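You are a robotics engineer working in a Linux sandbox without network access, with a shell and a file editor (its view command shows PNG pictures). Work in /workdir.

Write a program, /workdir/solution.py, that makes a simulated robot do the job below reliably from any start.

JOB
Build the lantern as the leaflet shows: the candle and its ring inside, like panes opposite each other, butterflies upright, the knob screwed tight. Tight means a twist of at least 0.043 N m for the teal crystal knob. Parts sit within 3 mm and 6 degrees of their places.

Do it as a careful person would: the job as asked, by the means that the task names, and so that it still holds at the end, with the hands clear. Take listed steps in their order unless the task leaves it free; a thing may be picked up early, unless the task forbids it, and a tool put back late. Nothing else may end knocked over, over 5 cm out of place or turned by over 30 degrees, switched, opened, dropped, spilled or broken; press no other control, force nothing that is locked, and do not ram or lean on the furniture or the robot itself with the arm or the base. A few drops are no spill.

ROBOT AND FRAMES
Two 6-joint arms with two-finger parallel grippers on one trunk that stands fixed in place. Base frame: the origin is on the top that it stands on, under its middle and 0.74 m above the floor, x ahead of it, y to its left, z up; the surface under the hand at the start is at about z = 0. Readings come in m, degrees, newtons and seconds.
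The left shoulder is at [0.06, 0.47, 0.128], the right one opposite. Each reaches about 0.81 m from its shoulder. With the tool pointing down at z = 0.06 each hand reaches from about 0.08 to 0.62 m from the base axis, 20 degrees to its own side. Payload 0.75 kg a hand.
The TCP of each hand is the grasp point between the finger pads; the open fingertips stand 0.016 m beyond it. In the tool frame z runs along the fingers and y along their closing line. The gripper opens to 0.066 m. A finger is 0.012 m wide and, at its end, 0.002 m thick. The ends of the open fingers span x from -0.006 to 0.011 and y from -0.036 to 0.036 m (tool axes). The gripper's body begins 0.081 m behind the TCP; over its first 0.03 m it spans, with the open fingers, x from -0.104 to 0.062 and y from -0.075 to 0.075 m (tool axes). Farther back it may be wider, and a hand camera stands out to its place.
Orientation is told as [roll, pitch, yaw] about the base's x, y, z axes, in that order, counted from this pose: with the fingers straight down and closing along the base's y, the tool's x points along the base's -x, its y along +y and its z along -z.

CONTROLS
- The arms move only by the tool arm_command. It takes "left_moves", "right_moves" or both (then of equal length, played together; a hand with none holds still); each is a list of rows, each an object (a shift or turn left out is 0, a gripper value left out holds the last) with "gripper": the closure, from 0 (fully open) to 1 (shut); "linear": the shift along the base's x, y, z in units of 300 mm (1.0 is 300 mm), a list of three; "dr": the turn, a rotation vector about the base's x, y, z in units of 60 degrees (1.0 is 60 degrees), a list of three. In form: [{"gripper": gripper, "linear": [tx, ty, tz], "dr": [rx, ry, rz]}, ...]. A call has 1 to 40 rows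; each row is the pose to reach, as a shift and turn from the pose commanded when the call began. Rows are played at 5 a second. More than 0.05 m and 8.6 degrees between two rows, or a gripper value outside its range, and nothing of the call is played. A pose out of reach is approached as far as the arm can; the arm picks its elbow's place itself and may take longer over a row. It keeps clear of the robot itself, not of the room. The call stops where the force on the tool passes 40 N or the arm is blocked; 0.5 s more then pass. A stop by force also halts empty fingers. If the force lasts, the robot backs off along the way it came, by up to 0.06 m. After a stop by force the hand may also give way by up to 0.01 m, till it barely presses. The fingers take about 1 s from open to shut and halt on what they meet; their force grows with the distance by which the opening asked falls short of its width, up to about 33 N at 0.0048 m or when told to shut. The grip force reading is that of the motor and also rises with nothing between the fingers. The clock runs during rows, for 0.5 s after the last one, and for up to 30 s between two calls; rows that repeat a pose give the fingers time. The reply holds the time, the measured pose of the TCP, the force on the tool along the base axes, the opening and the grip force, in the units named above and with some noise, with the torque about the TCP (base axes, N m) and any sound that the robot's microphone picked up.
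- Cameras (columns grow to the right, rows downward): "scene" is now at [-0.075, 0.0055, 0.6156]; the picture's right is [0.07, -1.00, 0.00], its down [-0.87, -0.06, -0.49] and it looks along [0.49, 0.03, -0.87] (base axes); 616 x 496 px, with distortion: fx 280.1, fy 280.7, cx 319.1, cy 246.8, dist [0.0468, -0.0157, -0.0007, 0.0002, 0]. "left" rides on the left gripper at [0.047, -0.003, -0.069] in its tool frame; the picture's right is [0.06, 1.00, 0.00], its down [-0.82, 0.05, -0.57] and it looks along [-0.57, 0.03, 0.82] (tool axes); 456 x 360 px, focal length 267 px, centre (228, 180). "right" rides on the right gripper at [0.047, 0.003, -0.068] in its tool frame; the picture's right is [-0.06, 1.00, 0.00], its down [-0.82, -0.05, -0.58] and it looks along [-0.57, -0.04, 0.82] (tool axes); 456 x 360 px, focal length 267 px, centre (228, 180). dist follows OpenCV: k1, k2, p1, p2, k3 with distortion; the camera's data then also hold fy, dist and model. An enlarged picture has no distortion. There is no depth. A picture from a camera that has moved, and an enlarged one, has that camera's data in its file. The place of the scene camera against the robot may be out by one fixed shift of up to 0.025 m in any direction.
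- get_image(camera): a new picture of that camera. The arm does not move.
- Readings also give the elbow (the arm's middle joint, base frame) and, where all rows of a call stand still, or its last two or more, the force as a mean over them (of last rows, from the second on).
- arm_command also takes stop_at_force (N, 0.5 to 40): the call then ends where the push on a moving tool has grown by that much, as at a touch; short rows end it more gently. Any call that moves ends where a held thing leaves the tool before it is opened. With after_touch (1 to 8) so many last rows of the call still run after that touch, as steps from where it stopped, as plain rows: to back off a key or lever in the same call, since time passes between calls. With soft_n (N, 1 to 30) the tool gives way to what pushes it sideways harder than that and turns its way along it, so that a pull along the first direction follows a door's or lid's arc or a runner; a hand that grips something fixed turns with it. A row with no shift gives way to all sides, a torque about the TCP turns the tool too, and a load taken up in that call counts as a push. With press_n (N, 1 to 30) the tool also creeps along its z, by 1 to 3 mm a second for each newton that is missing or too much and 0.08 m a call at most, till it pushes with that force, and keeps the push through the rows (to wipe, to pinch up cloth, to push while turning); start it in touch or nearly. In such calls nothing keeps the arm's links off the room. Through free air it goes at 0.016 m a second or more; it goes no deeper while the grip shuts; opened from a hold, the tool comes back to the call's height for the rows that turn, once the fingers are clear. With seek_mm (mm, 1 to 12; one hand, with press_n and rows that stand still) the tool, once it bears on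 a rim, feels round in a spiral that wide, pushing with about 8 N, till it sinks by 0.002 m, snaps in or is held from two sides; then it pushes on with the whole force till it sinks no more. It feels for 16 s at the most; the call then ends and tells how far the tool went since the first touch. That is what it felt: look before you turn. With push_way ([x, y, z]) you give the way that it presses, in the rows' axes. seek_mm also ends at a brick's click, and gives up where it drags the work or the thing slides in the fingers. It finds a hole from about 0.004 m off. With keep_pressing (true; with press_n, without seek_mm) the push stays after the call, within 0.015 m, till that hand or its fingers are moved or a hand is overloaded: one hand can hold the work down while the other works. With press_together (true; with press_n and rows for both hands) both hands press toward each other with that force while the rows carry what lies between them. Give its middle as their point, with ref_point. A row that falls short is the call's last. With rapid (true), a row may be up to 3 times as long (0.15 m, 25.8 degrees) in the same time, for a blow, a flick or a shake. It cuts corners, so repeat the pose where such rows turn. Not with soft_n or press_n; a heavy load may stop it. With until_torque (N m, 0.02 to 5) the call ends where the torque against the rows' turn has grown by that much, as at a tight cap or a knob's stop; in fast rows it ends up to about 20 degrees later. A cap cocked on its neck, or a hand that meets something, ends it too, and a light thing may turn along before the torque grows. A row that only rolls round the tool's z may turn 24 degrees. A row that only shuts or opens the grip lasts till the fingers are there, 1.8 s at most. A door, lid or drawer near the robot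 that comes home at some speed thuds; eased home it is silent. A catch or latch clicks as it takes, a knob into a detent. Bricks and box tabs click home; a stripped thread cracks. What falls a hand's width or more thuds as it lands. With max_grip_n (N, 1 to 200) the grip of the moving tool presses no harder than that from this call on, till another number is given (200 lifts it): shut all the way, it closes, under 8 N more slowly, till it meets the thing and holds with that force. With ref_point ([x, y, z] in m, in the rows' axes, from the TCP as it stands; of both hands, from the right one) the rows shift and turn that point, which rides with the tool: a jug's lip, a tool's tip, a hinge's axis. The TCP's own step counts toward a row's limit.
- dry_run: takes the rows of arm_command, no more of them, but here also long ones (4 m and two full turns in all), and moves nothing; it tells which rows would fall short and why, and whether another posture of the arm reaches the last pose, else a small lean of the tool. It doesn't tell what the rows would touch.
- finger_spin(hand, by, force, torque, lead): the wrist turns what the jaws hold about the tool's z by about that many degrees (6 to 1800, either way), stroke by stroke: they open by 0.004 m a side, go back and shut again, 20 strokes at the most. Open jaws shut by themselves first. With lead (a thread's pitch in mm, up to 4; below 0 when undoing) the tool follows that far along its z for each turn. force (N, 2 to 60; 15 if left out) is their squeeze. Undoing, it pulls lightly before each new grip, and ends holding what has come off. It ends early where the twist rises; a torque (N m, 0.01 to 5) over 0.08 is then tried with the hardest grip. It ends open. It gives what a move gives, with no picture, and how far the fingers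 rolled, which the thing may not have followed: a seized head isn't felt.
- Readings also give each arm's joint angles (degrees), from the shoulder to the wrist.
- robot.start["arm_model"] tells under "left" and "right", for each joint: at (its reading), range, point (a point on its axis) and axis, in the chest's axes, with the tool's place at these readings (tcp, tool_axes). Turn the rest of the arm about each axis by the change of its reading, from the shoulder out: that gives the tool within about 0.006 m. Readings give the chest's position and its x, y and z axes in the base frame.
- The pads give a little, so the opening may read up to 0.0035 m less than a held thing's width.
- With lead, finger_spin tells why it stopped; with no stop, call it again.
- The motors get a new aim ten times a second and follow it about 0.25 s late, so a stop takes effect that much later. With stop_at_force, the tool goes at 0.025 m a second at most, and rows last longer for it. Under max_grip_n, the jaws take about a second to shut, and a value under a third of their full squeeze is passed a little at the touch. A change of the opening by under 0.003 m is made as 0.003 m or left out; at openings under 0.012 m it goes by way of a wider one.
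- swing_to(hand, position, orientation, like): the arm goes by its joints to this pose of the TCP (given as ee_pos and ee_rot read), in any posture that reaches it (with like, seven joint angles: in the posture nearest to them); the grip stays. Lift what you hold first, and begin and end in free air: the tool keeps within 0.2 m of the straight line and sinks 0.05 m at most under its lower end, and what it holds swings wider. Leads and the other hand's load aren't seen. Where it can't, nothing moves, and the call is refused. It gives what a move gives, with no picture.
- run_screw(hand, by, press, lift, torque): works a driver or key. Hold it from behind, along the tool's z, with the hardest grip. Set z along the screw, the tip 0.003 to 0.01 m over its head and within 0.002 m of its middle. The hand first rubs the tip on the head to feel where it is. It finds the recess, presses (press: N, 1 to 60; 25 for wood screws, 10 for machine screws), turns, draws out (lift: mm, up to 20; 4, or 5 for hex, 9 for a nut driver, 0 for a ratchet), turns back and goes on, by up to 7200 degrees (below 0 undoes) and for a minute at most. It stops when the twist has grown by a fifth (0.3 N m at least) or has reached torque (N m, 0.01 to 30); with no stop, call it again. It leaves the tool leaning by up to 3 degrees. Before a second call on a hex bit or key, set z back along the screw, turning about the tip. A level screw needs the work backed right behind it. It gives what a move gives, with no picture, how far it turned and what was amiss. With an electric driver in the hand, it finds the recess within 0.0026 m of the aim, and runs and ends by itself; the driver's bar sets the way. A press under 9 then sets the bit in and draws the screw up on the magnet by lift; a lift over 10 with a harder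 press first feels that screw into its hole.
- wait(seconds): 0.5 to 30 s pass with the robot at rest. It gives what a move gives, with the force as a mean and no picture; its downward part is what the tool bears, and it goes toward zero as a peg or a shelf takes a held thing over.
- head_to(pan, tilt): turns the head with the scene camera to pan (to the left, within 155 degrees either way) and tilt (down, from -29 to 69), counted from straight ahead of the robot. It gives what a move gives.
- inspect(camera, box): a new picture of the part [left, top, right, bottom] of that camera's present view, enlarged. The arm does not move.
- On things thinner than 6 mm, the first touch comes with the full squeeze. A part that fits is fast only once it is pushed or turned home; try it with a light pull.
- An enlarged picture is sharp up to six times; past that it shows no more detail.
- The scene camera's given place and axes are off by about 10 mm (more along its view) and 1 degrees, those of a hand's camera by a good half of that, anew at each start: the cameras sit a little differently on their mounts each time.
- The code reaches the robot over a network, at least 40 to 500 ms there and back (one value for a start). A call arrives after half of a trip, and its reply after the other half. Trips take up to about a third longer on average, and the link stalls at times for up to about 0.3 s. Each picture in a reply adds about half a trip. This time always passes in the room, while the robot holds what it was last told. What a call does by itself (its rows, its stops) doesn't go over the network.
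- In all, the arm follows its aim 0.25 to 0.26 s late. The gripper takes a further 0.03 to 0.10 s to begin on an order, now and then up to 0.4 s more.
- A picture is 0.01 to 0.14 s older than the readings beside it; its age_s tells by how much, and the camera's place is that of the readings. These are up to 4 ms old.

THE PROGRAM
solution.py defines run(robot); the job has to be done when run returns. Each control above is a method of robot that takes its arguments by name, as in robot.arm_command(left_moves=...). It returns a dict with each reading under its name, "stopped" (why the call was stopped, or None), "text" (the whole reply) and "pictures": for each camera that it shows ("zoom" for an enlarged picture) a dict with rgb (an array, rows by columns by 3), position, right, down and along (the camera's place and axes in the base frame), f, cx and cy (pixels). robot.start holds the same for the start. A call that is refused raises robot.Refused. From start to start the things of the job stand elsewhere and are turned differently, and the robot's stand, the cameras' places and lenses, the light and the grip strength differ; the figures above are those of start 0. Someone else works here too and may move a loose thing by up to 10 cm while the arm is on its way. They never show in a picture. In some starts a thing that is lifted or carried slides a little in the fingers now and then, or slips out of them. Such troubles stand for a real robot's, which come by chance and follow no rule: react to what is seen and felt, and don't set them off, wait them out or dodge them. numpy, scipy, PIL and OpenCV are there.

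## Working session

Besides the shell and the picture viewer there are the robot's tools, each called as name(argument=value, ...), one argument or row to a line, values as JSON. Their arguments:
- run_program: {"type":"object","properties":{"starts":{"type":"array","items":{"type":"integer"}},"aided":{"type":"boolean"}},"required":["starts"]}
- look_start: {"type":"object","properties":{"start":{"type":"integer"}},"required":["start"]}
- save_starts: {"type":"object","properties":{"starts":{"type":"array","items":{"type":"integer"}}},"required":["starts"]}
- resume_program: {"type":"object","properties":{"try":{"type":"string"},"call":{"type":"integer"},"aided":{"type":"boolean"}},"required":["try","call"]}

Start 0 reads:
time_s: 0.0
left_ee_pos: [0.3471, 0.0709, 0.2242]
left_ee_rot: [0.7, 0.5, -0.1]
left_contact_force: [-0.5, 0.2, 0.2]
left_moment: [-0.01, 0.0, 0.0]
left_opening: 0.066
left_finger_force: 0.0
left_joint angles: [54.3, 30.3, 0.0, 46.9, 0.0, 103.8, 54.1]
left_elbow: [0.178, 0.306, 0.3571]
right_ee_pos: [0.3656, -0.2036, 0.2252]
right_ee_rot: [-0.3, 0.6, 0.2]
right_contact_force: [0.1, 0.6, 0.2]
right_moment: [-0.02, -0.02, -0.03]
right_opening: 0.066
right_finger_force: 0.1
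right_joint angles: [41.0, 9.4, 0.0, 78.5, 0.1, 92.7, 40.8]
right_elbow: [0.142, -0.399, 0.414]
chest position: [-0.0001, -0.0, 0.128]
chest axes: [[1.0, 0.0004, 0.0], [-0.0004, 1.0, 0.0], [0.0, 0.0, 1.0]]
head pan, tilt: [3.7, 60.9]
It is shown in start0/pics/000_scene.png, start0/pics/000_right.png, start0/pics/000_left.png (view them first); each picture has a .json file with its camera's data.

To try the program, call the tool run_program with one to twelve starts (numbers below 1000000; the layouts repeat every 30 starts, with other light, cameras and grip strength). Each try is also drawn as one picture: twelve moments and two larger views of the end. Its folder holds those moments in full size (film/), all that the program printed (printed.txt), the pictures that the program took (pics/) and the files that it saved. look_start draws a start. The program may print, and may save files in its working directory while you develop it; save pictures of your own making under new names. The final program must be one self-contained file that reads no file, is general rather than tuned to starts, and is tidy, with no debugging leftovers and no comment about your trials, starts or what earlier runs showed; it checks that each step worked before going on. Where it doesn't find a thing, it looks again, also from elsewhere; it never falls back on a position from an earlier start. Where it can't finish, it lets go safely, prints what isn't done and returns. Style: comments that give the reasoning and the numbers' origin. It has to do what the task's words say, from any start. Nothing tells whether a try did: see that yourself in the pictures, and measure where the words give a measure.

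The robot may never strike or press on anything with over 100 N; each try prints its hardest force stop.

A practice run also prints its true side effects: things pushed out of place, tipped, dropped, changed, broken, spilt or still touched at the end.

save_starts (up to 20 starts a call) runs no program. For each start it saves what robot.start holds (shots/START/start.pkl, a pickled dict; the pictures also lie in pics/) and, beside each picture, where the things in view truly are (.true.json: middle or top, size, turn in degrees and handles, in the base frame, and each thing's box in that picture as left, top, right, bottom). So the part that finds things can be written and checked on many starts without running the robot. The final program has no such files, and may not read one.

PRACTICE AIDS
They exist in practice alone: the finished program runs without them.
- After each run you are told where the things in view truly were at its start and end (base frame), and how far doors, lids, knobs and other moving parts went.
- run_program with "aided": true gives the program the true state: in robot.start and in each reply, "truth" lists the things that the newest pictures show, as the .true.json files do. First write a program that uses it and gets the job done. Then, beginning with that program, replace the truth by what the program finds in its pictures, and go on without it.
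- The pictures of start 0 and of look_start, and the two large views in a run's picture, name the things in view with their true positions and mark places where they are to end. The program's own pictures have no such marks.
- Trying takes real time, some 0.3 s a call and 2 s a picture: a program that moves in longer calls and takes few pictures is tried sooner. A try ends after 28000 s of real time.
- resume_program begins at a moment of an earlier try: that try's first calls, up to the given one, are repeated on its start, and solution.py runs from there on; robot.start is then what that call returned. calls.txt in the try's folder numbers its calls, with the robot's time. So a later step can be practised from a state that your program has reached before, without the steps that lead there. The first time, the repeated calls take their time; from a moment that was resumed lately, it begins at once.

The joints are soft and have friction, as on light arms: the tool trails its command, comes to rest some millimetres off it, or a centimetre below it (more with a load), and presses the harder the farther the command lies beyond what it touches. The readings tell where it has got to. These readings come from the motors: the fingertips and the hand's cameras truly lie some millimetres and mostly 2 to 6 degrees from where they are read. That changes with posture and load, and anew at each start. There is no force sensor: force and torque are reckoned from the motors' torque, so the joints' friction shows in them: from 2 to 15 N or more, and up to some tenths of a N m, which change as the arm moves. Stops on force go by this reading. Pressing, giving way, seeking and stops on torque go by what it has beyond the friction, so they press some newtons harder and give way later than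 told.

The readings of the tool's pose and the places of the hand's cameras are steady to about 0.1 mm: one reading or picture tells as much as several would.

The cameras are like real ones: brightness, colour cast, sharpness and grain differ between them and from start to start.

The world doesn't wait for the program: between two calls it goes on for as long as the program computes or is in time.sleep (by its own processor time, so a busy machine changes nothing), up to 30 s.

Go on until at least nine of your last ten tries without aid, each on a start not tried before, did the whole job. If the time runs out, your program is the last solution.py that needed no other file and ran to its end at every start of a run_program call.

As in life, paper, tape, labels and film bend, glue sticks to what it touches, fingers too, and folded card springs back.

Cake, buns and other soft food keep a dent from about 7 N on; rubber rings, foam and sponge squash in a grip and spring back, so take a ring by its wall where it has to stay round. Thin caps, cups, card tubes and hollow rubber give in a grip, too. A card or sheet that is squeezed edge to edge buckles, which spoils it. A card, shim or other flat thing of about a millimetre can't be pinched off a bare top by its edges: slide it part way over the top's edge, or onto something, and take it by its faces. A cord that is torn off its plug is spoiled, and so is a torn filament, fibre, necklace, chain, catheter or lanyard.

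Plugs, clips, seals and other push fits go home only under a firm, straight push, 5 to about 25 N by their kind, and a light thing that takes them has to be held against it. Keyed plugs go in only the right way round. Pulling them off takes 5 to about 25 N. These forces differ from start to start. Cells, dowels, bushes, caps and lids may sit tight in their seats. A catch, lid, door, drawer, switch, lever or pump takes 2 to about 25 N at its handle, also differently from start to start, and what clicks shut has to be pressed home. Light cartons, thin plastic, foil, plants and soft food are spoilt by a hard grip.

```bash
cd /workdir && ls -laR . | head -50 && cat start0/pics/*.json; nproc; free -g; python3 -V; pip list 2>/dev/null
```

```text
.:
total 16
drwxr-xr-x  4 agent agent 4096 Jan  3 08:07 .
drwxr-xr-x 22 root  root  4096 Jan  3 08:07 ..
drwxr-xr-x  2 agent agent 4096 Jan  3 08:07 pics
drwxr-xr-x  3 agent agent 4096 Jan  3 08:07 start0

./pics:
total 8
drwxr-xr-x 2 agent agent 4096 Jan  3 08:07 .
drwxr-xr-x 4 agent agent 4096 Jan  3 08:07 ..

./start0:
total 12
drwxr-xr-x 3 agent agent 4096 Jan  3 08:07 .
drwxr-xr-x 4 agent agent 4096 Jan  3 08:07 ..
drwxr-xr-x 2 agent agent 4096 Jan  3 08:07 pics

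./start0/pics:
total 920
drwxr-xr-x 2 agent agent   4096 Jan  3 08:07 .
drwxr-xr-x 3 agent agent   4096 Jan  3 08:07 ..
-rw-r--r-- 1 agent agent    195 Jan  1  1970 000_left.json
-rw-r--r-- 1 agent agent 243271 Jan  1  1970 000_left.png
-rw-r--r-- 1 agent agent    201 Jan  1  1970 000_right.json
-rw-r--r-- 1 agent agent 234968 Jan  1  1970 000_right.png
-rw-r--r-- 1 agent agent    276 Jan  1  1970 000_scene.json
-rw-r--r-- 1 agent agent 437958 Jan  1  1970 000_scene.png
{"position": [0.3001, 0.0673, 0.292], "right": [-0.0573, 0.9983, 0.0142], "down": [0.8213, 0.039, 0.569], "along": [0.5675, 0.0442, -0.8222], "f": 266.8, "cx": 228.0, "cy": 180.0, "age_s": 0.076}{"position": [0.3184, -0.2009, 0.2948], "right": [0.0578, 0.9984, -0.0048], "down": [0.8221, -0.0448, 0.5677], "along": [0.5665, -0.0368, -0.8233], "f": 266.8, "cx": 228.0, "cy": 180.0, "age_s": 0.087}{"position": [-0.075, 0.0055, 0.6156], "right": [0.065, -0.9979, 0.0], "down": [-0.8716, -0.0568, -0.4869], "along": [0.4858, 0.0317, -0.8735], "f": 280.1, "cx": 319.1, "cy": 246.8, "fy": 280.7, "dist": [0.0468, -0.0157, -0.0007, 0.0002, 0], "model": "radial", "age_s": 0.076}2
               total        used        free      shared  buff/cache   available
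Mem:               3           0           3           0           0           3
Swap:              0           0           0
Python 3.13.15
```

View /workdir/start0/pics/000_scene.png

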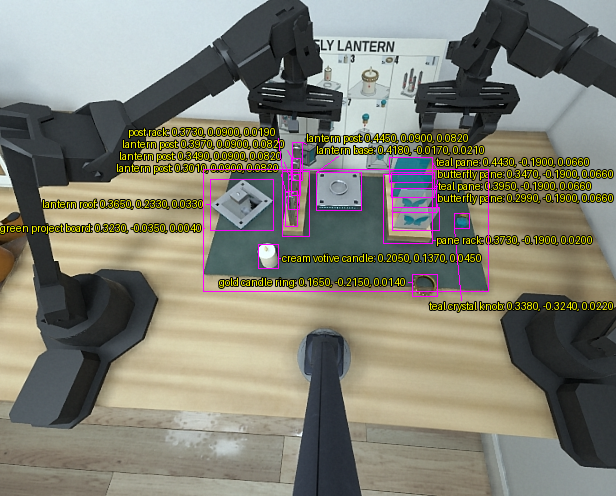

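View /workdir/start0/pics/000_right.png

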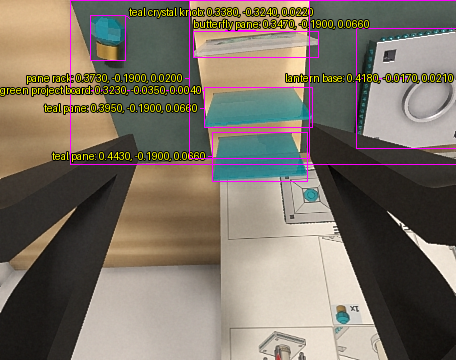

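View /workdir/start0/pics/000_left.png

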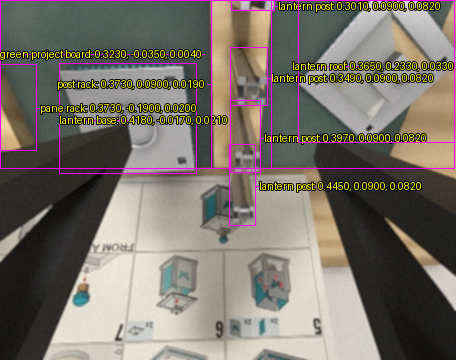

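save_starts(
  starts=[0,1,2,3,4,5,6,7,8,9,10,11,12,13,14,15,16,17,18,19],
)

```text
shots/0: start.pkl, pics/000_scene.true.json, pics/000_right.true.json, pics/000_left.true.json
shots/1: start.pkl, pics/000_scene.true.json, pics/000_right.true.json, pics/000_left.true.json
shots/2: start.pkl, pics/000_scene.true.json, pics/000_right.true.json, pics/000_left.true.json
shots/3: start.pkl, pics/000_scene.true.json, pics/000_right.true.json, pics/000_left.true.json
shots/4: start.pkl, pics/000_scene.true.json, pics/000_right.true.json, pics/000_left.true.json
shots/5: start.pkl, pics/000_scene.true.json, pics/000_right.true.json, pics/000_left.true.json
shots/6: start.pkl, pics/000_scene.true.json, pics/000_right.true.json, pics/000_left.true.json
shots/7: start.pkl, pics/000_scene.true.json, pics/000_right.true.json, pics/000_left.true.json
shots/8: start.pkl, pics/000_scene.true.json, pics/000_right.true.json, pics/000_left.true.json
shots/9: start.pkl, pics/000_scene.true.json, pics/000_right.true.json, pics/000_left.true.json
shots/10: start.pkl, pics/000_scene.true.json, pics/000_right.true.json, pics/000_left.true.json
shots/11: start.pkl, pics/000_scene.true.json, pics/000_right.true.json, pics/000_left.true.json
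shots/12: start.pkl, pics/000_scene.true.json, pics/000_right.true.json, pics/000_left.true.json
shots/13: start.pkl, pics/000_scene.true.json, pics/000_right.true.json, pics/000_left.true.json
shots/14: start.pkl, pics/000_scene.true.json, pics/000_right.true.json, pics/000_left.true.json
shots/15: start.pkl, pics/000_scene.true.json, pics/000_right.true.json, pics/000_left.true.json
shots/16: start.pkl, pics/000_scene.true.json, pics/000_right.true.json, pics/000_left.true.json
shots/17: start.pkl, pics/000_scene.true.json, pics/000_right.true.json, pics/000_left.true.json
shots/18: start.pkl, pics/000_scene.true.json, pics/000_right.true.json, pics/000_left.true.json
shots/19: start.pkl, pics/000_scene.true.json, pics/000_right.true.json, pics/000_left.true.json
```

look_start(
  start=1,
)

```text
time_s: 0.0
left_ee_pos: [0.3513, 0.0503, 0.2232]
left_ee_rot: [0.8, 0.5, 0.0]
left_contact_force: [0.3, 0.0, 0.6]
left_moment: [-0.05, -0.02, 0.0]
left_opening: 0.066
left_finger_force: 0.0
left_joint angles: [55.2, 37.2, 0.0, 35.0, 0.0, 108.8, 55.2]
left_elbow: [0.1901, 0.282, 0.331]
right_ee_pos: [0.4151, -0.3712, 0.263]
right_ee_rot: [-0.4, 0.6, 0.0]
right_contact_force: [-1.1, -0.1, -0.7]
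right_moment: [-0.05, -0.03, -0.02]
right_opening: 0.066
right_finger_force: 0.2
right_joint angles: [15.6, 2.6, 0.0, 80.1, -0.2, 98.0, 15.5]
right_elbow: [0.131, -0.45, 0.4248]
chest position: [-0.0001, -0.0001, 0.128]
chest axes: [[1.0, 0.0004, 0.0], [-0.0004, 1.0, 0.0], [0.0, 0.0, 1.0]]
pictures: runs/002_start1/pics/000_scene.png, runs/002_start1/pics/000_right.png, runs/002_start1/pics/000_left.png
```

View /workdir/runs/002_start1/pics/000_scene.png

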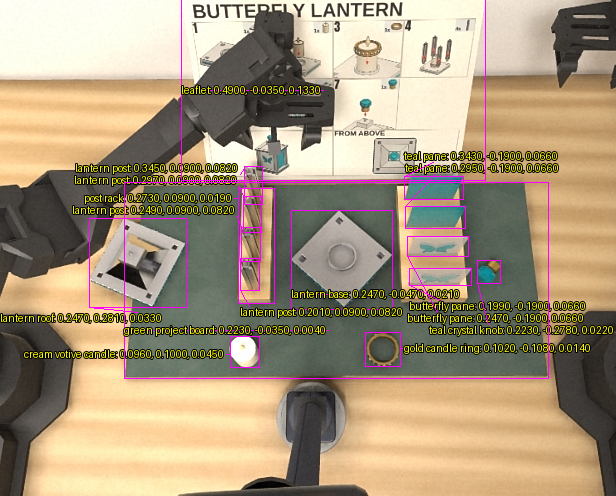

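save_starts(
  starts=[20,21,22,23,24,25,26,27,28,29,30,31,32,33,34,35,36,37,38,39],
)

```text
shots/20: start.pkl, pics/000_scene.true.json, pics/000_right.true.json, pics/000_left.true.json
shots/21: start.pkl, pics/000_scene.true.json, pics/000_right.true.json, pics/000_left.true.json
shots/22: start.pkl, pics/000_scene.true.json, pics/000_right.true.json, pics/000_left.true.json
shots/23: start.pkl, pics/000_scene.true.json, pics/000_right.true.json, pics/000_left.true.json
shots/24: start.pkl, pics/000_scene.true.json, pics/000_right.true.json, pics/000_left.true.json
shots/25: start.pkl, pics/000_scene.true.json, pics/000_right.true.json, pics/000_left.true.json
shots/26: start.pkl, pics/000_scene.true.json, pics/000_right.true.json, pics/000_left.true.json
shots/27: start.pkl, pics/000_scene.true.json, pics/000_right.true.json, pics/000_left.true.json
shots/28: start.pkl, pics/000_scene.true.json, pics/000_right.true.json, pics/000_left.true.json
shots/29: start.pkl, pics/000_scene.true.json, pics/000_right.true.json, pics/000_left.true.json
shots/30: start.pkl, pics/000_scene.true.json, pics/000_right.true.json, pics/000_left.true.json
shots/31: start.pkl, pics/000_scene.true.json, pics/000_right.true.json, pics/000_left.true.json
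shots/32: start.pkl, pics/000_scene.true.json, pics/000_right.true.json, pics/000_left.true.json
shots/33: start.pkl, pics/000_scene.true.json, pics/000_right.true.json, pics/000_left.true.json
shots/34: start.pkl, pics/000_scene.true.json, pics/000_right.true.json, pics/000_left.true.json
shots/35: start.pkl, pics/000_scene.true.json, pics/000_right.true.json, pics/000_left.true.json
shots/36: start.pkl, pics/000_scene.true.json, pics/000_right.true.json, pics/000_left.true.json
shots/37: start.pkl, pics/000_scene.true.json, pics/000_right.true.json, pics/000_left.true.json
shots/38: start.pkl, pics/000_scene.true.json, pics/000_right.true.json, pics/000_left.true.json
shots/39: start.pkl, pics/000_scene.true.json, pics/000_right.true.json, pics/000_left.true.json
```

```bash
cd /workdir && cat > /tmp/tab.py <<'E'
import pickle,json,numpy as np
for s in range(40):
    d=pickle.load(open(f'shots/{s}/start.pkl','rb'))
    T={}
    for c in ['scene','left','right']:
        for t in json.load(open(f'shots/{s}/pics/000_{c}.true.json'))['things']:
            T[(t['name'],tuple(t['centre']))]=t
    p=d['pictures']['scene']
    print('==',s,'cam',p['position'],p['f'],p['rgb'].shape,p.get('model'),d['head pan, tilt'] if 'head pan, tilt' in d else None,'L',d['pictures']['left']['f'],d['pictures']['left']['rgb'].shape,d['pictures']['left'].get('dist'),'sh',d['arm_model']['left']['point'][1],d['arm_model']['right']['point'][1],d['chest position'])
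    for k in sorted(T):
        t=T[k]
        if 'post' in k[0] and 'rack' not in k[0] and s>2: continue
        print('    ',t['name'],t['centre'],t['size'],t['yaw'],t['tilt'])
E
python3 /tmp/tab.py > /tmp/tab.txt; grep == /tmp/tab.txt; for n in "lantern base" "roof" knob "candle \[" ring "post rack" "pane rack" board leaflet; do grep "$n" /tmp/tab.txt | head -30; done
```

```text
== 0 cam [-0.075   0.0055  0.6156] 280.1 (496, 616, 3) radial [3.7, 60.9] L 266.8 (360, 456, 3) None sh [0.06, 0.47, 0.0] [0.06, -0.47, 0.0] [-0.0001, -0.0, 0.128]
== 1 cam [-0.098  -0.0257  0.9905] 640.9 (496, 616, 3) radial None L 266.8 (360, 456, 3) None sh [0.06, 0.47, 0.0] [0.06, -0.47, 0.0] [-0.0001, -0.0001, 0.128]
== 2 cam [-0.1657  0.5539  0.6259] 583.1 (496, 616, 3) radial None L 266.8 (360, 456, 3) None sh [0.06, 0.47, 0.0] [0.06, -0.47, 0.0] [0.0001, 0.0, 0.128]
== 3 cam [-0.1864  0.7496  0.8825] 682.2 (496, 616, 3) radial None L 266.8 (360, 456, 3) None sh [0.06, 0.47, 0.0] [0.06, -0.47, 0.0] [0.0, 0.0002, 0.128]
== 4 cam [-1.0356  2.1007  1.2393] 682.2 (496, 616, 3) radial None L 266.8 (360, 456, 3) None sh [0.06, 0.47, 0.0] [0.06, -0.47, 0.0] [-0.0001, -0.0001, 0.1279]
== 5 cam [-0.3425  0.6862  1.4391] 682.2 (496, 616, 3) radial None L 266.8 (360, 456, 3) None sh [0.06, 0.47, 0.0] [0.06, -0.47, 0.0] [-0.0, -0.0001, 0.1281]
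== 6 cam [-0.1665 -0.436   0.6913] 561.7 (496, 616, 3) radial None L 266.8 (360, 456, 3) None sh [0.06, 0.47, 0.0] [0.06, -0.47, 0.0] [-0.0, -0.0001, 0.128]
== 7 cam [-0.268   0.8109  1.4227] 682.2 (496, 616, 3) radial None L 266.8 (360, 456, 3) None sh [0.06, 0.47, 0.0] [0.06, -0.47, 0.0] [-0.0001, 0.0, 0.1281]
== 8 cam [-0.234   0.4757  0.6395] 682.2 (496, 616, 3) radial None L 266.8 (360, 456, 3) None sh [0.06, 0.47, 0.0] [0.06, -0.47, 0.0] [-0.0001, 0.0001, 0.1282]
== 9 cam [-0.4292  1.0215  1.0986] 682.2 (496, 616, 3) radial None L 266.8 (360, 456, 3) None sh [0.06, 0.47, 0.0] [0.06, -0.47, 0.0] [-0.0, -0.0, 0.1279]
== 10 cam [-0.3104  0.7492  1.4189] 682.2 (496, 616, 3) radial None L 266.8 (360, 456, 3) None sh [0.06, 0.47, 0.0] [0.06, -0.47, 0.0] [0.0001, -0.0001, 0.1279]
== 11 cam [-0.1929  0.3956  0.792 ] 637.2 (496, 616, 3) radial None L 266.8 (360, 456, 3) None sh [0.06, 0.47, 0.0] [0.06, -0.47, 0.0] [-0.0001, 0.0002, 0.128]
== 12 cam [-0.0917 -0.3755  0.8731] 644.5 (496, 616, 3) radial None L 266.8 (360, 456, 3) None sh [0.06, 0.47, 0.0] [0.06, -0.47, 0.0] [0.0001, 0.0001, 0.128]
== 13 cam [ 0.0114 -0.4589  0.8431] 594.3 (496, 616, 3) radial None L 266.8 (360, 456, 3) None sh [0.06, 0.47, 0.0] [0.06, -0.47, 0.0] [0.0001, 0.0, 0.128]
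== 14 cam [-0.3028  0.4471  0.5991] 682.2 (496, 616, 3) radial None L 266.8 (360, 456, 3) None sh [0.06, 0.47, 0.0] [0.06, -0.47, 0.0] [-0.0, -0.0, 0.1281]
== 15 cam [-0.351   0.5551  0.428 ] 682.2 (496, 616, 3) radial None L 266.8 (360, 456, 3) None sh [0.06, 0.47, 0.0] [0.06, -0.47, 0.0] [-0.0, -0.0, 0.1281]
== 16 cam [-0.3526  0.7643  1.43  ] 682.2 (496, 616, 3) radial None L 266.8 (360, 456, 3) None sh [0.06, 0.47, 0.0] [0.06, -0.47, 0.0] [-0.0, 0.0001, 0.128]
== 17 cam [-0.1863  0.7619  0.8889] 682.2 (496, 616, 3) radial None L 266.8 (360, 456, 3) None sh [0.06, 0.47, 0.0] [0.06, -0.47, 0.0] [-0.0002, 0.0001, 0.1281]
== 18 cam [-0.6129  0.7454  0.4819] 682.2 (496, 616, 3) radial None L 266.8 (360, 456, 3) None sh [0.06, 0.47, 0.0] [0.06, -0.47, 0.0] [-0.0002, 0.0002, 0.128]
== 19 cam [-0.4792  0.6458  0.8565] 682.2 (496, 616, 3) radial None L 266.8 (360, 456, 3) None sh [0.06, 0.47, 0.0] [0.06, -0.47, 0.0] [0.0002, -0.0, 0.128]
== 20 cam [-0.2178  0.3614  0.7409] 637.0 (496, 616, 3) radial None L 266.8 (360, 456, 3) None sh [0.06, 0.47, 0.0] [0.06, -0.47, 0.0] [-0.0, 0.0, 0.1281]
== 21 cam [-0.087  -0.0222  0.9573] 682.2 (496, 616, 3) radial None L 266.8 (360, 456, 3) None sh [0.06, 0.47, 0.0] [0.06, -0.47, 0.0] [0.0001, -0.0001, 0.1279]
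== 22 cam [-0.1699 -0.4649  0.5787] 633.3 (496, 616, 3) radial None L 266.8 (360, 456, 3) None sh [0.06, 0.47, 0.0] [0.06, -0.47, 0.0] [0.0, 0.0001, 0.1282]
== 23 cam [-0.1944 -0.4974  0.681 ] 682.2 (496, 616, 3) radial None L 266.8 (360, 456, 3) None sh [0.06, 0.47, 0.0] [0.06, -0.47, 0.0] [-0.0, 0.0001, 0.1281]
== 24 cam [-0.2779  0.5702  0.5847] 682.2 (496, 616, 3) radial None L 266.8 (360, 456, 3) None sh [0.06, 0.47, 0.0] [0.06, -0.47, 0.0] [0.0001, -0.0001, 0.128]
== 25 cam [-0.0909  0.4925  0.7478] 601.5 (496, 616, 3) radial None L 266.8 (360, 456, 3) None sh [0.06, 0.47, 0.0] [0.06, -0.47, 0.0] [0.0, 0.0001, 0.1281]
== 26 cam [-0.2757  0.555   0.4827] 676.5 (496, 616, 3) radial None L 266.8 (360, 456, 3) None sh [0.06, 0.47, 0.0] [0.06, -0.47, 0.0] [-0.0001, 0.0, 0.1283]
== 27 cam [-0.1657  0.4774  0.7302] 630.0 (496, 616, 3) radial None L 266.8 (360, 456, 3) None sh [0.06, 0.47, 0.0] [0.06, -0.47, 0.0] [-0.0002, 0.0, 0.1279]
== 28 cam [0.0927 0.0504 0.9409] 620.5 (496, 616, 3) radial None L 266.8 (360, 456, 3) None sh [0.06, 0.47, 0.0] [0.06, -0.47, 0.0] [-0.0001, 0.0, 0.128]
== 29 cam [ 0.1253 -0.1447  0.9184] 644.2 (496, 616, 3) radial None L 266.8 (360, 456, 3) None sh [0.06, 0.47, 0.0] [0.06, -0.47, 0.0] [0.0001, -0.0001, 0.1282]
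== 30 cam [0.0797 0.7192 0.3855] 682.2 (496, 616, 3) radial None L 266.8 (360, 456, 3) None sh [0.06, 0.47, 0.0] [0.06, -0.47, 0.0] [0.0, -0.0001, 0.128]
== 31 cam [-0.0791 -0.3925  0.8567] 579.5 (496, 616, 3) radial None L 266.8 (360, 456, 3) None sh [0.06, 0.47, 0.0] [0.06, -0.47, 0.0] [0.0001, 0.0, 0.1278]
== 32 cam [-0.2152  0.0954  1.2477] 682.2 (496, 616, 3) radial None L 266.8 (360, 456, 3) None sh [0.06, 0.47, 0.0] [0.06, -0.47, 0.0] [-0.0001, -0.0002, 0.1279]
== 33 cam [-0.477   0.693   0.7072] 682.2 (496, 616, 3) radial None L 266.8 (360, 456, 3) None sh [0.06, 0.47, 0.0] [0.06, -0.47, 0.0] [0.0001, -0.0, 0.1279]
== 34 cam [-0.1037  0.11    0.9231] 658.1 (496, 616, 3) radial None L 266.8 (360, 456, 3) None sh [0.06, 0.47, 0.0] [0.06, -0.47, 0.0] [0.0001, -0.0003, 0.128]
== 35 cam [-0.3814  0.6745  1.4277] 682.2 (496, 616, 3) radial None L 266.8 (360, 456, 3) None sh [0.06, 0.47, 0.0] [0.06, -0.47, 0.0] [0.0, -0.0003, 0.1279]
== 36 cam [-0.2554 -0.4727  0.5718] 600.8 (496, 616, 3) radial None L 266.8 (360, 456, 3) None sh [0.06, 0.47, 0.0] [0.06, -0.47, 0.0] [-0.0, 0.0001, 0.1282]
== 37 cam [-0.1823  0.5068  0.6649] 631.6 (496, 616, 3) radial None L 266.8 (360, 456, 3) None sh [0.06, 0.47, 0.0] [0.06, -0.47, 0.0] [0.0001, -0.0001, 0.1281]
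== 38 cam [-0.2326 -0.4931  0.5886] 631.8 (496, 616, 3) radial None L 266.8 (360, 456, 3) None sh [0.06, 0.47, 0.0] [0.06, -0.47, 0.0] [-0.0, -0.0001, 0.1281]
== 39 cam [-0.1263  0.3629  0.7771] 654.3 (496, 616, 3) radial None L 266.8 (360, 456, 3) None sh [0.06, 0.47, 0.0] [0.06, -0.47, 0.0] [-0.0, -0.0, 0.1281]
     lantern base [0.418, -0.017, 0.021] [0.114, 0.114, 0.026] 2.0 0
     lantern base [0.247, -0.047, 0.021] [0.114, 0.114, 0.026] -43.0 0
     lantern base [0.245, -0.033, 0.021] [0.114, 0.114, 0.026] 150.0 0
     lantern base [0.253, -0.034, 0.021] [0.114, 0.114, 0.026] -92.0 0
     lantern base [0.287, -0.057, 0.021] [0.114, 0.114, 0.026] -168.0 0
     lantern base [0.346, -0.035, 0.021] [0.114, 0.114, 0.026] -43.0 0
     lantern base [0.301, -0.018, 0.021] [0.114, 0.114, 0.026] -96.0 0
     lantern base [0.352, -0.04, 0.021] [0.114, 0.114, 0.026] -66.0 0
     lantern base [0.314, -0.042, 0.021] [0.114, 0.114, 0.026] 136.0 0
     lantern base [0.286, -0.029, 0.021] [0.114, 0.114, 0.026] 22.0 0
     lantern base [0.311, -0.04, 0.021] [0.114, 0.114, 0.026] 178.0 0
     lantern base [0.223, -0.035, 0.021] [0.114, 0.114, 0.026] -90.0 0
     lantern base [0.247, -0.047, 0.021] [0.114, 0.114, 0.026] 103.0 0
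     lantern base [0.46, -0.112, 0.021] [0.114, 0.114, 0.026] -98.0 0
     lantern base [0.283, -0.01, 0.021] [0.114, 0.114, 0.026] 84.0 0
     lantern base [0.272, -0.053, 0.021] [0.114, 0.114, 0.026] 110.0 0
     lantern base [0.356, -0.03, 0.021] [0.114, 0.114, 0.026] -133.0 0
     lantern base [0.293, -0.031, 0.021] [0.114, 0.114, 0.026] 24.0 0
     lantern base [0.257, -0.05, 0.021] [0.114, 0.114, 0.026] 179.0 0
     lantern base [0.237, -0.015, 0.021] [0.114, 0.114, 0.026] 94.0 0
     lantern base [0.315, -0.01, 0.021] [0.114, 0.114, 0.026] 176.0 0
     lantern base [0.233, -0.017, 0.021] [0.114, 0.114, 0.026] -80.0 0
     lantern base [0.323, -0.035, 0.021] [0.114, 0.114, 0.026] -90.0 0
     lantern base [0.28, -0.015, 0.021] [0.114, 0.114, 0.026] 176.0 0
     lantern base [0.264, -0.048, 0.021] [0.114, 0.114, 0.026] 178.0 0
     lantern base [0.245, -0.03, 0.021] [0.114, 0.114, 0.026] -153.0 0
     lantern base [0.251, -0.022, 0.021] [0.114, 0.114, 0.026] 70.0 0
     lantern base [0.217, -0.019, 0.021] [0.114, 0.114, 0.026] -77.0 0
     lantern base [0.325, -0.075, 0.021] [0.114, 0.114, 0.026] 8.0 0
     lantern base [0.33, -0.065, 0.021] [0.114, 0.114, 0.026] 176.0 0
     lantern roof [0.365, 0.233, 0.033] [0.114, 0.114, 0.05] -126.0 0
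     lantern roof [0.247, 0.281, 0.033] [0.114, 0.114, 0.05] -23.0 0
     lantern roof [0.211, 0.247, 0.033] [0.114, 0.114, 0.05] 102.0 0
     lantern roof [0.273, 0.207, 0.033] [0.114, 0.114, 0.05] -90.0 0
     lantern roof [0.347, 0.27, 0.033] [0.114, 0.114, 0.05] -128.0 0
     lantern roof [0.295, 0.237, 0.033] [0.114, 0.114, 0.05] 71.0 0
     lantern roof [0.262, 0.301, 0.032] [0.114, 0.114, 0.05] 165.0 6
     lantern roof [0.279, 0.283, 0.033] [0.114, 0.114, 0.05] 13.0 0
     lantern roof [0.348, 0.272, 0.033] [0.114, 0.114, 0.05] 36.0 0
     lantern roof [0.273, 0.207, 0.033] [0.114, 0.114, 0.05] -90.0 0
     lantern roof [0.375, 0.277, 0.033] [0.114, 0.114, 0.05] 73.0 0
     lantern roof [0.258, 0.269, 0.033] [0.114, 0.114, 0.05] -94.0 0
     lantern roof [0.239, 0.313, 0.032] [0.114, 0.114, 0.05] -17.0 5
     lantern roof [0.39, 0.245, 0.032] [0.114, 0.114, 0.05] 67.0 6
     lantern roof [0.259, 0.232, 0.033] [0.114, 0.114, 0.05] 164.0 0
     lantern roof [0.28, 0.266, 0.033] [0.114, 0.114, 0.05] 73.0 0
     lantern roof [0.406, 0.267, 0.033] [0.114, 0.114, 0.05] 62.0 0
     lantern roof [0.25, 0.216, 0.033] [0.114, 0.114, 0.05] -109.0 0
     lantern roof [0.226, 0.257, 0.033] [0.114, 0.114, 0.05] -107.0 0
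     lantern roof [0.282, 0.249, 0.033] [0.114, 0.114, 0.05] 82.0 0
     lantern roof [0.295, 0.232, 0.033] [0.114, 0.114, 0.05] -169.0 0
     lantern roof [0.328, 0.265, 0.033] [0.114, 0.114, 0.05] 28.0 0
     lantern roof [0.42, 0.203, 0.033] [0.114, 0.114, 0.05] -90.0 0
     lantern roof [0.295, 0.255, 0.033] [0.114, 0.114, 0.05] -137.0 0
     lantern roof [0.326, 0.293, 0.032] [0.114, 0.114, 0.05] -133.0 5
     lantern roof [0.329, 0.266, 0.033] [0.114, 0.114, 0.05] 75.0 0
     lantern roof [0.2, 0.23, 0.033] [0.114, 0.114, 0.05] 98.0 0
     lantern roof [0.285, 0.274, 0.033] [0.114, 0.114, 0.05] 117.0 0
     lantern roof [0.326, 0.201, 0.033] [0.114, 0.114, 0.05] -7.0 0
     lantern roof [0.326, 0.22, 0.033] [0.114, 0.114, 0.05] 141.0 0
     teal crystal knob [0.338, -0.324, 0.022] [0.027, 0.027, 0.034] -18.0 90
     teal crystal knob [0.223, -0.278, 0.022] [0.027, 0.027, 0.034] -45.0 90
     teal crystal knob [0.265, -0.287, 0.022] [0.027, 0.027, 0.034] -62.0 90
     teal crystal knob [0.079, -0.261, 0.022] [0.027, 0.027, 0.034] 75.0 90
     teal crystal knob [0.231, -0.325, 0.022] [0.027, 0.027, 0.034] -87.0 90
     teal crystal knob [0.226, -0.378, 0.013] [0.027, 0.027, 0.034] -52.0 79
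     teal crystal knob [0.144, -0.26, 0.022] [0.027, 0.027, 0.034] -130.0 90
     teal crystal knob [0.138, -0.343, 0.022] [0.027, 0.027, 0.034] -69.0 90
     teal crystal knob [0.262, -0.304, 0.022] [0.027, 0.027, 0.034] -104.0 90
     teal crystal knob [0.256, -0.327, 0.022] [0.027, 0.027, 0.034] -49.0 90
     teal crystal knob [0.337, -0.317, 0.022] [0.027, 0.027, 0.034] 130.0 90
     teal crystal knob [0.308, -0.3, 0.022] [0.027, 0.027, 0.034] 106.0 90
     teal crystal knob [0.34, -0.297, 0.022] [0.027, 0.027, 0.034] -84.0 90
     teal crystal knob [0.394, -0.396, 0.022] [0.027, 0.027, 0.034] 65.0 90
     teal crystal knob [0.241, -0.348, 0.022] [0.027, 0.027, 0.034] -168.0 90
     teal crystal knob [0.266, -0.315, 0.022] [0.027, 0.027, 0.034] 40.0 90
     teal crystal knob [0.461, -0.292, 0.022] [0.027, 0.027, 0.034] -3.0 90
     teal crystal knob [0.105, -0.293, 0.022] [0.027, 0.027, 0.034] -151.0 90
     teal crystal knob [0.152, -0.307, 0.022] [0.027, 0.027, 0.034] -18.0 90
     teal crystal knob [0.278, -0.291, 0.022] [0.027, 0.027, 0.034] 4.0 90
     teal crystal knob [0.218, -0.336, 0.022] [0.027, 0.027, 0.034] 147.0 90
     teal crystal knob [0.28, -0.33, 0.022] [0.027, 0.027, 0.034] 30.0 90
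     teal crystal knob [0.306, -0.286, 0.022] [0.027, 0.027, 0.034] -107.0 90
     teal crystal knob [0.282, -0.296, 0.022] [0.027, 0.027, 0.034] -156.0 90
     teal crystal knob [0.267, -0.352, 0.022] [0.027, 0.027, 0.034] 85.0 90
     teal crystal knob [0.255, -0.275, 0.022] [0.027, 0.027, 0.034] 106.0 90
     teal crystal knob [0.264, -0.367, 0.015] [0.027, 0.027, 0.034] -123.0 100
     teal crystal knob [0.201, -0.332, 0.022] [0.027, 0.027, 0.034] 93.0 90
     teal crystal knob [0.345, -0.35, 0.022] [0.027, 0.027, 0.034] 161.0 90
     teal crystal knob [0.312, -0.281, 0.022] [0.027, 0.027, 0.034] -70.0 90
     cream votive candle [0.205, 0.137, 0.045] [0.038, 0.038, 0.073] -117.0 0
     cream votive candle [0.096, 0.1, 0.045] [0.038, 0.038, 0.073] -79.0 0
     cream votive candle [0.077, 0.131, 0.045] [0.038, 0.038, 0.073] -152.0 0
     cream votive candle [0.165, 0.183, 0.045] [0.038, 0.038, 0.073] 66.0 0
     cream votive candle [0.001, 0.1, 0.037] [0.038, 0.038, 0.073] 22.0 0
     cream votive candle [0.145, 0.094, 0.045] [0.038, 0.038, 0.073] 103.0 0
     cream votive candle [0.143, 0.113, 0.045] [0.038, 0.038, 0.073] -9.0 0
     cream votive candle [0.17, 0.186, 0.045] [0.038, 0.038, 0.073] -141.0 0
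     cream votive candle [0.093, 0.05, 0.037] [0.038, 0.038, 0.073] -55.0 0
     cream votive candle [0.119, 0.192, 0.045] [0.038, 0.038, 0.073] 54.0 0
     cream votive candle [0.11, 0.149, 0.019] [0.038, 0.038, 0.073] 92.0 90
     cream votive candle [0.095, 0.172, 0.045] [0.038, 0.038, 0.073] -179.0 0
     cream votive candle [0.014, 0.174, 0.019] [0.038, 0.038, 0.073] 85.0 90
     cream votive candle [0.104, -0.02, 0.037] [0.038, 0.038, 0.073] 94.0 0
     cream votive candle [0.139, 0.172, 0.045] [0.038, 0.038, 0.073] -116.0 0
     cream votive candle [0.13, 0.184, 0.045] [0.038, 0.038, 0.073] 24.0 0
     cream votive candle [0.22, 0.116, 0.045] [0.038, 0.038, 0.073] 149.0 0
     cream votive candle [0.115, 0.148, 0.045] [0.038, 0.038, 0.073] -168.0 0
     cream votive candle [0.09, 0.029, 0.045] [0.038, 0.038, 0.073] 95.0 0
     cream votive candle [0.115, 0.16, 0.045] [0.038, 0.038, 0.073] -105.0 0
     cream votive candle [0.1, 0.171, 0.045] [0.038, 0.038, 0.073] 41.0 0
     cream votive candle [0.102, 0.154, 0.045] [0.038, 0.038, 0.073] -122.0 0
     cream votive candle [0.231, 0.196, 0.045] [0.038, 0.038, 0.073] -7.0 0
     cream votive candle [0.104, 0.199, 0.045] [0.038, 0.038, 0.073] 120.0 0
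     cream votive candle [0.175, 0.176, 0.045] [0.038, 0.038, 0.073] -74.0 0
     cream votive candle [0.157, 0.229, 0.045] [0.038, 0.038, 0.073] 108.0 0
     cream votive candle [0.118, 0.08, 0.045] [0.038, 0.038, 0.073] -90.0 0
     cream votive candle [0.124, 0.215, 0.045] [0.038, 0.038, 0.073] -21.0 0
     cream votive candle [0.204, 0.156, 0.045] [0.038, 0.038, 0.073] -93.0 0
     cream votive candle [0.129, 0.082, 0.037] [0.038, 0.038, 0.073] -79.0 0
     gold candle ring [0.165, -0.215, 0.014] [0.048, 0.048, 0.012] 45.0 0
     gold candle ring [0.102, -0.108, 0.014] [0.048, 0.048, 0.012] 4.0 0
     gold candle ring [0.108, -0.21, 0.014] [0.048, 0.048, 0.012] 157.0 0
     gold candle ring [0.101, -0.055, 0.014] [0.048, 0.048, 0.012] 170.0 0
     gold candle ring [0.104, -0.048, 0.014] [0.048, 0.048, 0.012] -153.0 0
     gold candle ring [0.12, -0.191, 0.014] [0.048, 0.048, 0.012] 120.0 0
     gold candle ring [0.145, -0.045, 0.014] [0.048, 0.048, 0.012] -23.0 0
     gold candle ring [0.135, -0.165, 0.014] [0.048, 0.048, 0.012] -43.0 0
     gold candle ring [0.153, -0.194, 0.014] [0.048, 0.048, 0.012] -153.0 0
     gold candle ring [0.124, -0.189, 0.014] [0.048, 0.048, 0.012] -80.0 0
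     gold candle ring [0.223, -0.216, 0.014] [0.048, 0.048, 0.012] 165.0 0
     gold candle ring [0.072, -0.255, 0.014] [0.048, 0.048, 0.012] -54.0 0
     gold candle ring [0.124, -0.235, 0.014] [0.048, 0.048, 0.012] 86.0 0
     gold candle ring [0.223, -0.288, 0.014] [0.048, 0.048, 0.012] 98.0 0
     gold candle ring [0.145, -0.071, 0.014] [0.048, 0.048, 0.012] 81.0 0
     gold candle ring [0.119, -0.089, 0.014] [0.048, 0.048, 0.012] 142.0 0
     gold candle ring [0.219, -0.016, 0.014] [0.048, 0.048, 0.012] 75.0 0
     gold candle ring [0.119, -0.203, 0.014] [0.048, 0.048, 0.012] 104.0 0
     gold candle ring [0.077, -0.14, 0.014] [0.048, 0.048, 0.012] 58.0 0
     gold candle ring [0.096, 0.004, 0.014] [0.048, 0.048, 0.012] -177.0 0
     gold candle ring [0.108, -0.12, 0.014] [0.048, 0.048, 0.012] -25.0 0
     gold candle ring [0.074, -0.193, 0.014] [0.048, 0.048, 0.012] 146.0 0
     gold candle ring [0.217, 0.022, 0.014] [0.048, 0.048, 0.012] 137.0 0
     gold candle ring [0.147, -0.074, 0.014] [0.048, 0.048, 0.012] 34.0 0
     gold candle ring [0.101, -0.209, 0.014] [0.048, 0.048, 0.012] -89.0 0
     gold candle ring [0.089, -0.233, 0.014] [0.048, 0.048, 0.012] -177.0 0
     gold candle ring [0.114, -0.233, 0.014] [0.048, 0.048, 0.012] -26.0 0
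     gold candle ring [0.129, -0.219, 0.014] [0.048, 0.048, 0.012] -61.0 0
     gold candle ring [0.206, -0.177, 0.014] [0.048, 0.048, 0.012] -167.0 0
     gold candle ring [0.205, -0.164, 0.014] [0.048, 0.048, 0.012] 169.0 0
     post rack [0.373, 0.09, 0.019] [0.05, 0.19, 0.022] -90.0 0
     post rack [0.273, 0.09, 0.019] [0.05, 0.19, 0.022] -90.0 0
     post rack [0.273, 0.09, 0.019] [0.05, 0.19, 0.022] -90.0 0
     post rack [0.273, 0.09, 0.019] [0.05, 0.19, 0.022] -90.0 0
     post rack [0.273, 0.09, 0.019] [0.05, 0.19, 0.022] -90.0 0
     post rack [0.323, 0.09, 0.019] [0.05, 0.19, 0.022] -90.0 0
     post rack [0.273, 0.09, 0.019] [0.05, 0.19, 0.022] -90.0 0
     post rack [0.323, 0.09, 0.019] [0.05, 0.19, 0.022] -90.0 0
     post rack [0.323, 0.09, 0.019] [0.05, 0.19, 0.022] -90.0 0
     post rack [0.273, 0.09, 0.019] [0.05, 0.19, 0.022] -90.0 0
     post rack [0.373, 0.09, 0.019] [0.05, 0.19, 0.022] -90.0 0
     post rack [0.273, 0.09, 0.019] [0.05, 0.19, 0.022] -90.0 0
     post rack [0.271, 0.101, 0.019] [0.05, 0.19, 0.022] -90.0 0
     post rack [0.423, 0.04, 0.019] [0.05, 0.19, 0.022] -90.0 0
     post rack [0.273, 0.09, 0.019] [0.05, 0.19, 0.022] -90.0 0
     post rack [0.273, 0.09, 0.019] [0.05, 0.19, 0.022] -90.0 0
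     post rack [0.373, 0.09, 0.019] [0.05, 0.19, 0.022] -90.0 0
     post rack [0.273, 0.084, 0.019] [0.05, 0.19, 0.022] -90.0 0
     post rack [0.273, 0.09, 0.019] [0.05, 0.19, 0.022] -90.0 0
     post rack [0.273, 0.09, 0.019] [0.05, 0.19, 0.022] -90.0 0
     post rack [0.273, 0.09, 0.019] [0.05, 0.19, 0.022] -90.0 0
     post rack [0.273, 0.09, 0.019] [0.05, 0.19, 0.022] -90.0 0
     post rack [0.373, 0.09, 0.019] [0.05, 0.19, 0.022] -90.0 0
     post rack [0.27, 0.087, 0.019] [0.05, 0.19, 0.022] -90.0 0
     post rack [0.273, 0.09, 0.019] [0.05, 0.19, 0.022] -90.0 0
     post rack [0.273, 0.09, 0.019] [0.05, 0.19, 0.022] -90.0 0
     post rack [0.273, 0.09, 0.019] [0.05, 0.19, 0.022] -90.0 0
     post rack [0.273, 0.09, 0.019] [0.05, 0.19, 0.022] -90.0 0
     post rack [0.371, 0.068, 0.019] [0.05, 0.19, 0.022] -90.0 0
     post rack [0.373, 0.09, 0.019] [0.05, 0.19, 0.022] -90.0 0
     pane rack [0.373, -0.19, 0.02] [0.1, 0.19, 0.024] -90.0 0
     pane rack [0.273, -0.19, 0.02] [0.1, 0.19, 0.024] -90.0 0
     pane rack [0.273, -0.19, 0.02] [0.1, 0.19, 0.024] -90.0 0
     pane rack [0.273, -0.19, 0.02] [0.1, 0.19, 0.024] -90.0 0
     pane rack [0.273, -0.19, 0.02] [0.1, 0.19, 0.024] -90.0 0
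     pane rack [0.323, -0.19, 0.02] [0.1, 0.19, 0.024] -90.0 0
     pane rack [0.273, -0.19, 0.02] [0.1, 0.19, 0.024] -90.0 0
     pane rack [0.373, -0.19, 0.02] [0.1, 0.19, 0.024] -90.0 0
     pane rack [0.273, -0.19, 0.02] [0.1, 0.19, 0.024] -90.0 0
     pane rack [0.271, -0.179, 0.02] [0.1, 0.19, 0.024] -90.0 0
     pane rack [0.423, -0.24, 0.02] [0.1, 0.19, 0.024] -90.0 0
     pane rack [0.273, -0.19, 0.02] [0.1, 0.19, 0.024] -90.0 0
     pane rack [0.273, -0.19, 0.02] [0.1, 0.19, 0.024] -90.0 0
     pane rack [0.373, -0.19, 0.02] [0.1, 0.19, 0.024] -90.0 0
     pane rack [0.272, -0.196, 0.02] [0.1, 0.19, 0.024] -90.0 0
     pane rack [0.273, -0.19, 0.02] [0.1, 0.19, 0.024] -90.0 0
     pane rack [0.273, -0.19, 0.02] [0.1, 0.19, 0.024] -90.0 0
     pane rack [0.273, -0.19, 0.02] [0.1, 0.19, 0.024] -90.0 0
     pane rack [0.373, -0.19, 0.02] [0.1, 0.19, 0.024] -90.0 0
     pane rack [0.271, -0.193, 0.02] [0.1, 0.19, 0.024] -90.0 0
     pane rack [0.273, -0.19, 0.02] [0.1, 0.19, 0.024] -90.0 0
     pane rack [0.273, -0.19, 0.02] [0.1, 0.19, 0.024] -90.0 0
     pane rack [0.273, -0.19, 0.02] [0.1, 0.19, 0.024] -90.0 0
     pane rack [0.373, -0.19, 0.02] [0.1, 0.19, 0.024] -90.0 0
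     pane rack [0.373, -0.19, 0.02] [0.1, 0.19, 0.024] -90.0 0
     pane rack [0.273, -0.19, 0.02] [0.1, 0.19, 0.024] -90.0 0
     pane rack [0.273, -0.19, 0.02] [0.1, 0.19, 0.024] -90.0 0
     pane rack [0.323, -0.19, 0.02] [0.1, 0.19, 0.024] -90.0 0
     pane rack [0.273, -0.19, 0.02] [0.1, 0.19, 0.024] -90.0 0
     pane rack [0.323, -0.19, 0.02] [0.1, 0.19, 0.024] -90.0 0
     green project board [0.323, -0.035, 0.004] [0.64, 0.32, 0.008] -90.0 0
     green project board [0.223, -0.035, 0.004] [0.64, 0.32, 0.008] -90.0 0
     green project board [0.223, -0.035, 0.004] [0.64, 0.32, 0.008] -90.0 0
     green project board [0.273, -0.035, 0.004] [0.64, 0.32, 0.008] -90.0 0
     green project board [0.273, -0.035, 0.004] [0.64, 0.32, 0.008] -90.0 0
     green project board [0.323, -0.035, 0.004] [0.64, 0.32, 0.008] -90.0 0
     green project board [0.221, -0.024, 0.004] [0.64, 0.32, 0.008] -90.0 0
     green project board [0.373, -0.085, 0.004] [0.64, 0.32, 0.008] -90.0 0
     green project board [0.223, -0.035, 0.004] [0.64, 0.32, 0.008] -90.0 0
     green project board [0.223, -0.035, 0.004] [0.64, 0.32, 0.008] -90.0 0
     green project board [0.323, -0.035, 0.004] [0.64, 0.32, 0.008] -90.0 0
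     green project board [0.223, -0.035, 0.004] [0.64, 0.32, 0.008] -90.0 0
     green project board [0.323, -0.035, 0.004] [0.64, 0.32, 0.008] -90.0 0
     green project board [0.223, -0.035, 0.004] [0.64, 0.32, 0.008] -90.0 0
     green project board [0.223, -0.035, 0.004] [0.64, 0.32, 0.008] -90.0 0
     green project board [0.32, -0.056, 0.004] [0.64, 0.32, 0.008] -90.0 0
     green project board [0.323, -0.035, 0.004] [0.64, 0.32, 0.008] -90.0 0
     green project board [0.323, -0.035, 0.004] [0.64, 0.32, 0.008] -90.0 0
     green project board [0.223, -0.035, 0.004] [0.64, 0.32, 0.008] -90.0 0
     green project board [0.223, -0.035, 0.004] [0.64, 0.32, 0.008] -90.0 0
     green project board [0.273, -0.035, 0.004] [0.64, 0.32, 0.008] -90.0 0
     green project board [0.273, -0.035, 0.004] [0.64, 0.32, 0.008] -90.0 0
     green project board [0.273, -0.035, 0.004] [0.64, 0.32, 0.008] -90.0 0
     leaflet [0.49, -0.035, 0.133] [0.42, 0.193, 0.265] -90.0 0
     leaflet [0.49, -0.035, 0.133] [0.42, 0.193, 0.265] -90.0 0
     leaflet [0.497, -0.023, 0.133] [0.42, 0.193, 0.265] -90.0 0
     leaflet [0.54, -0.035, 0.133] [0.42, 0.193, 0.265] -90.0 0
     leaflet [0.499, 0.067, 0.133] [0.42, 0.193, 0.265] -90.0 0
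     leaflet [0.541, -0.026, 0.133] [0.42, 0.193, 0.265] -90.0 0
     leaflet [0.54, -0.035, 0.133] [0.42, 0.193, 0.265] -90.0 0
     leaflet [0.49, -0.035, 0.133] [0.42, 0.193, 0.265] -90.0 0
     leaflet [0.49, -0.035, 0.133] [0.42, 0.193, 0.265] -90.0 0
     leaflet [0.502, -0.045, 0.133] [0.42, 0.193, 0.265] -90.0 0
     leaflet [0.497, -0.04, 0.133] [0.42, 0.193, 0.265] -89.0 0
     leaflet [0.49, -0.035, 0.133] [0.42, 0.193, 0.265] -90.0 0
     leaflet [0.496, -0.025, 0.133] [0.42, 0.193, 0.265] -89.0 0
     leaflet [0.49, -0.035, 0.133] [0.42, 0.193, 0.265] -90.0 0
     leaflet [0.497, -0.058, 0.133] [0.42, 0.193, 0.265] -90.0 0
     leaflet [0.49, -0.035, 0.133] [0.42, 0.193, 0.265] -90.0 0
     leaflet [0.49, -0.035, 0.133] [0.42, 0.193, 0.265] -90.0 0
     leaflet [0.5, -0.02, 0.133] [0.42, 0.193, 0.265] -89.0 0
     leaflet [0.59, -0.035, 0.133] [0.42, 0.193, 0.265] -90.0 0
     leaflet [0.594, -0.025, 0.133] [0.42, 0.193, 0.265] -90.0 0
     leaflet [0.49, -0.035, 0.133] [0.42, 0.193, 0.265] -90.0 0
     leaflet [0.49, -0.035, 0.133] [0.42, 0.193, 0.265] -90.0 0
     leaflet [0.497, -0.023, 0.133] [0.42, 0.193, 0.265] -90.0 0
     leaflet [0.49, -0.035, 0.133] [0.42, 0.193, 0.265] -90.0 0
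     leaflet [0.499, 0.067, 0.133] [0.42, 0.193, 0.265] -90.0 0
     leaflet [0.541, -0.026, 0.133] [0.42, 0.193, 0.265] -90.0 0
     leaflet [0.49, -0.035, 0.133] [0.42, 0.193, 0.265] -90.0 0
```

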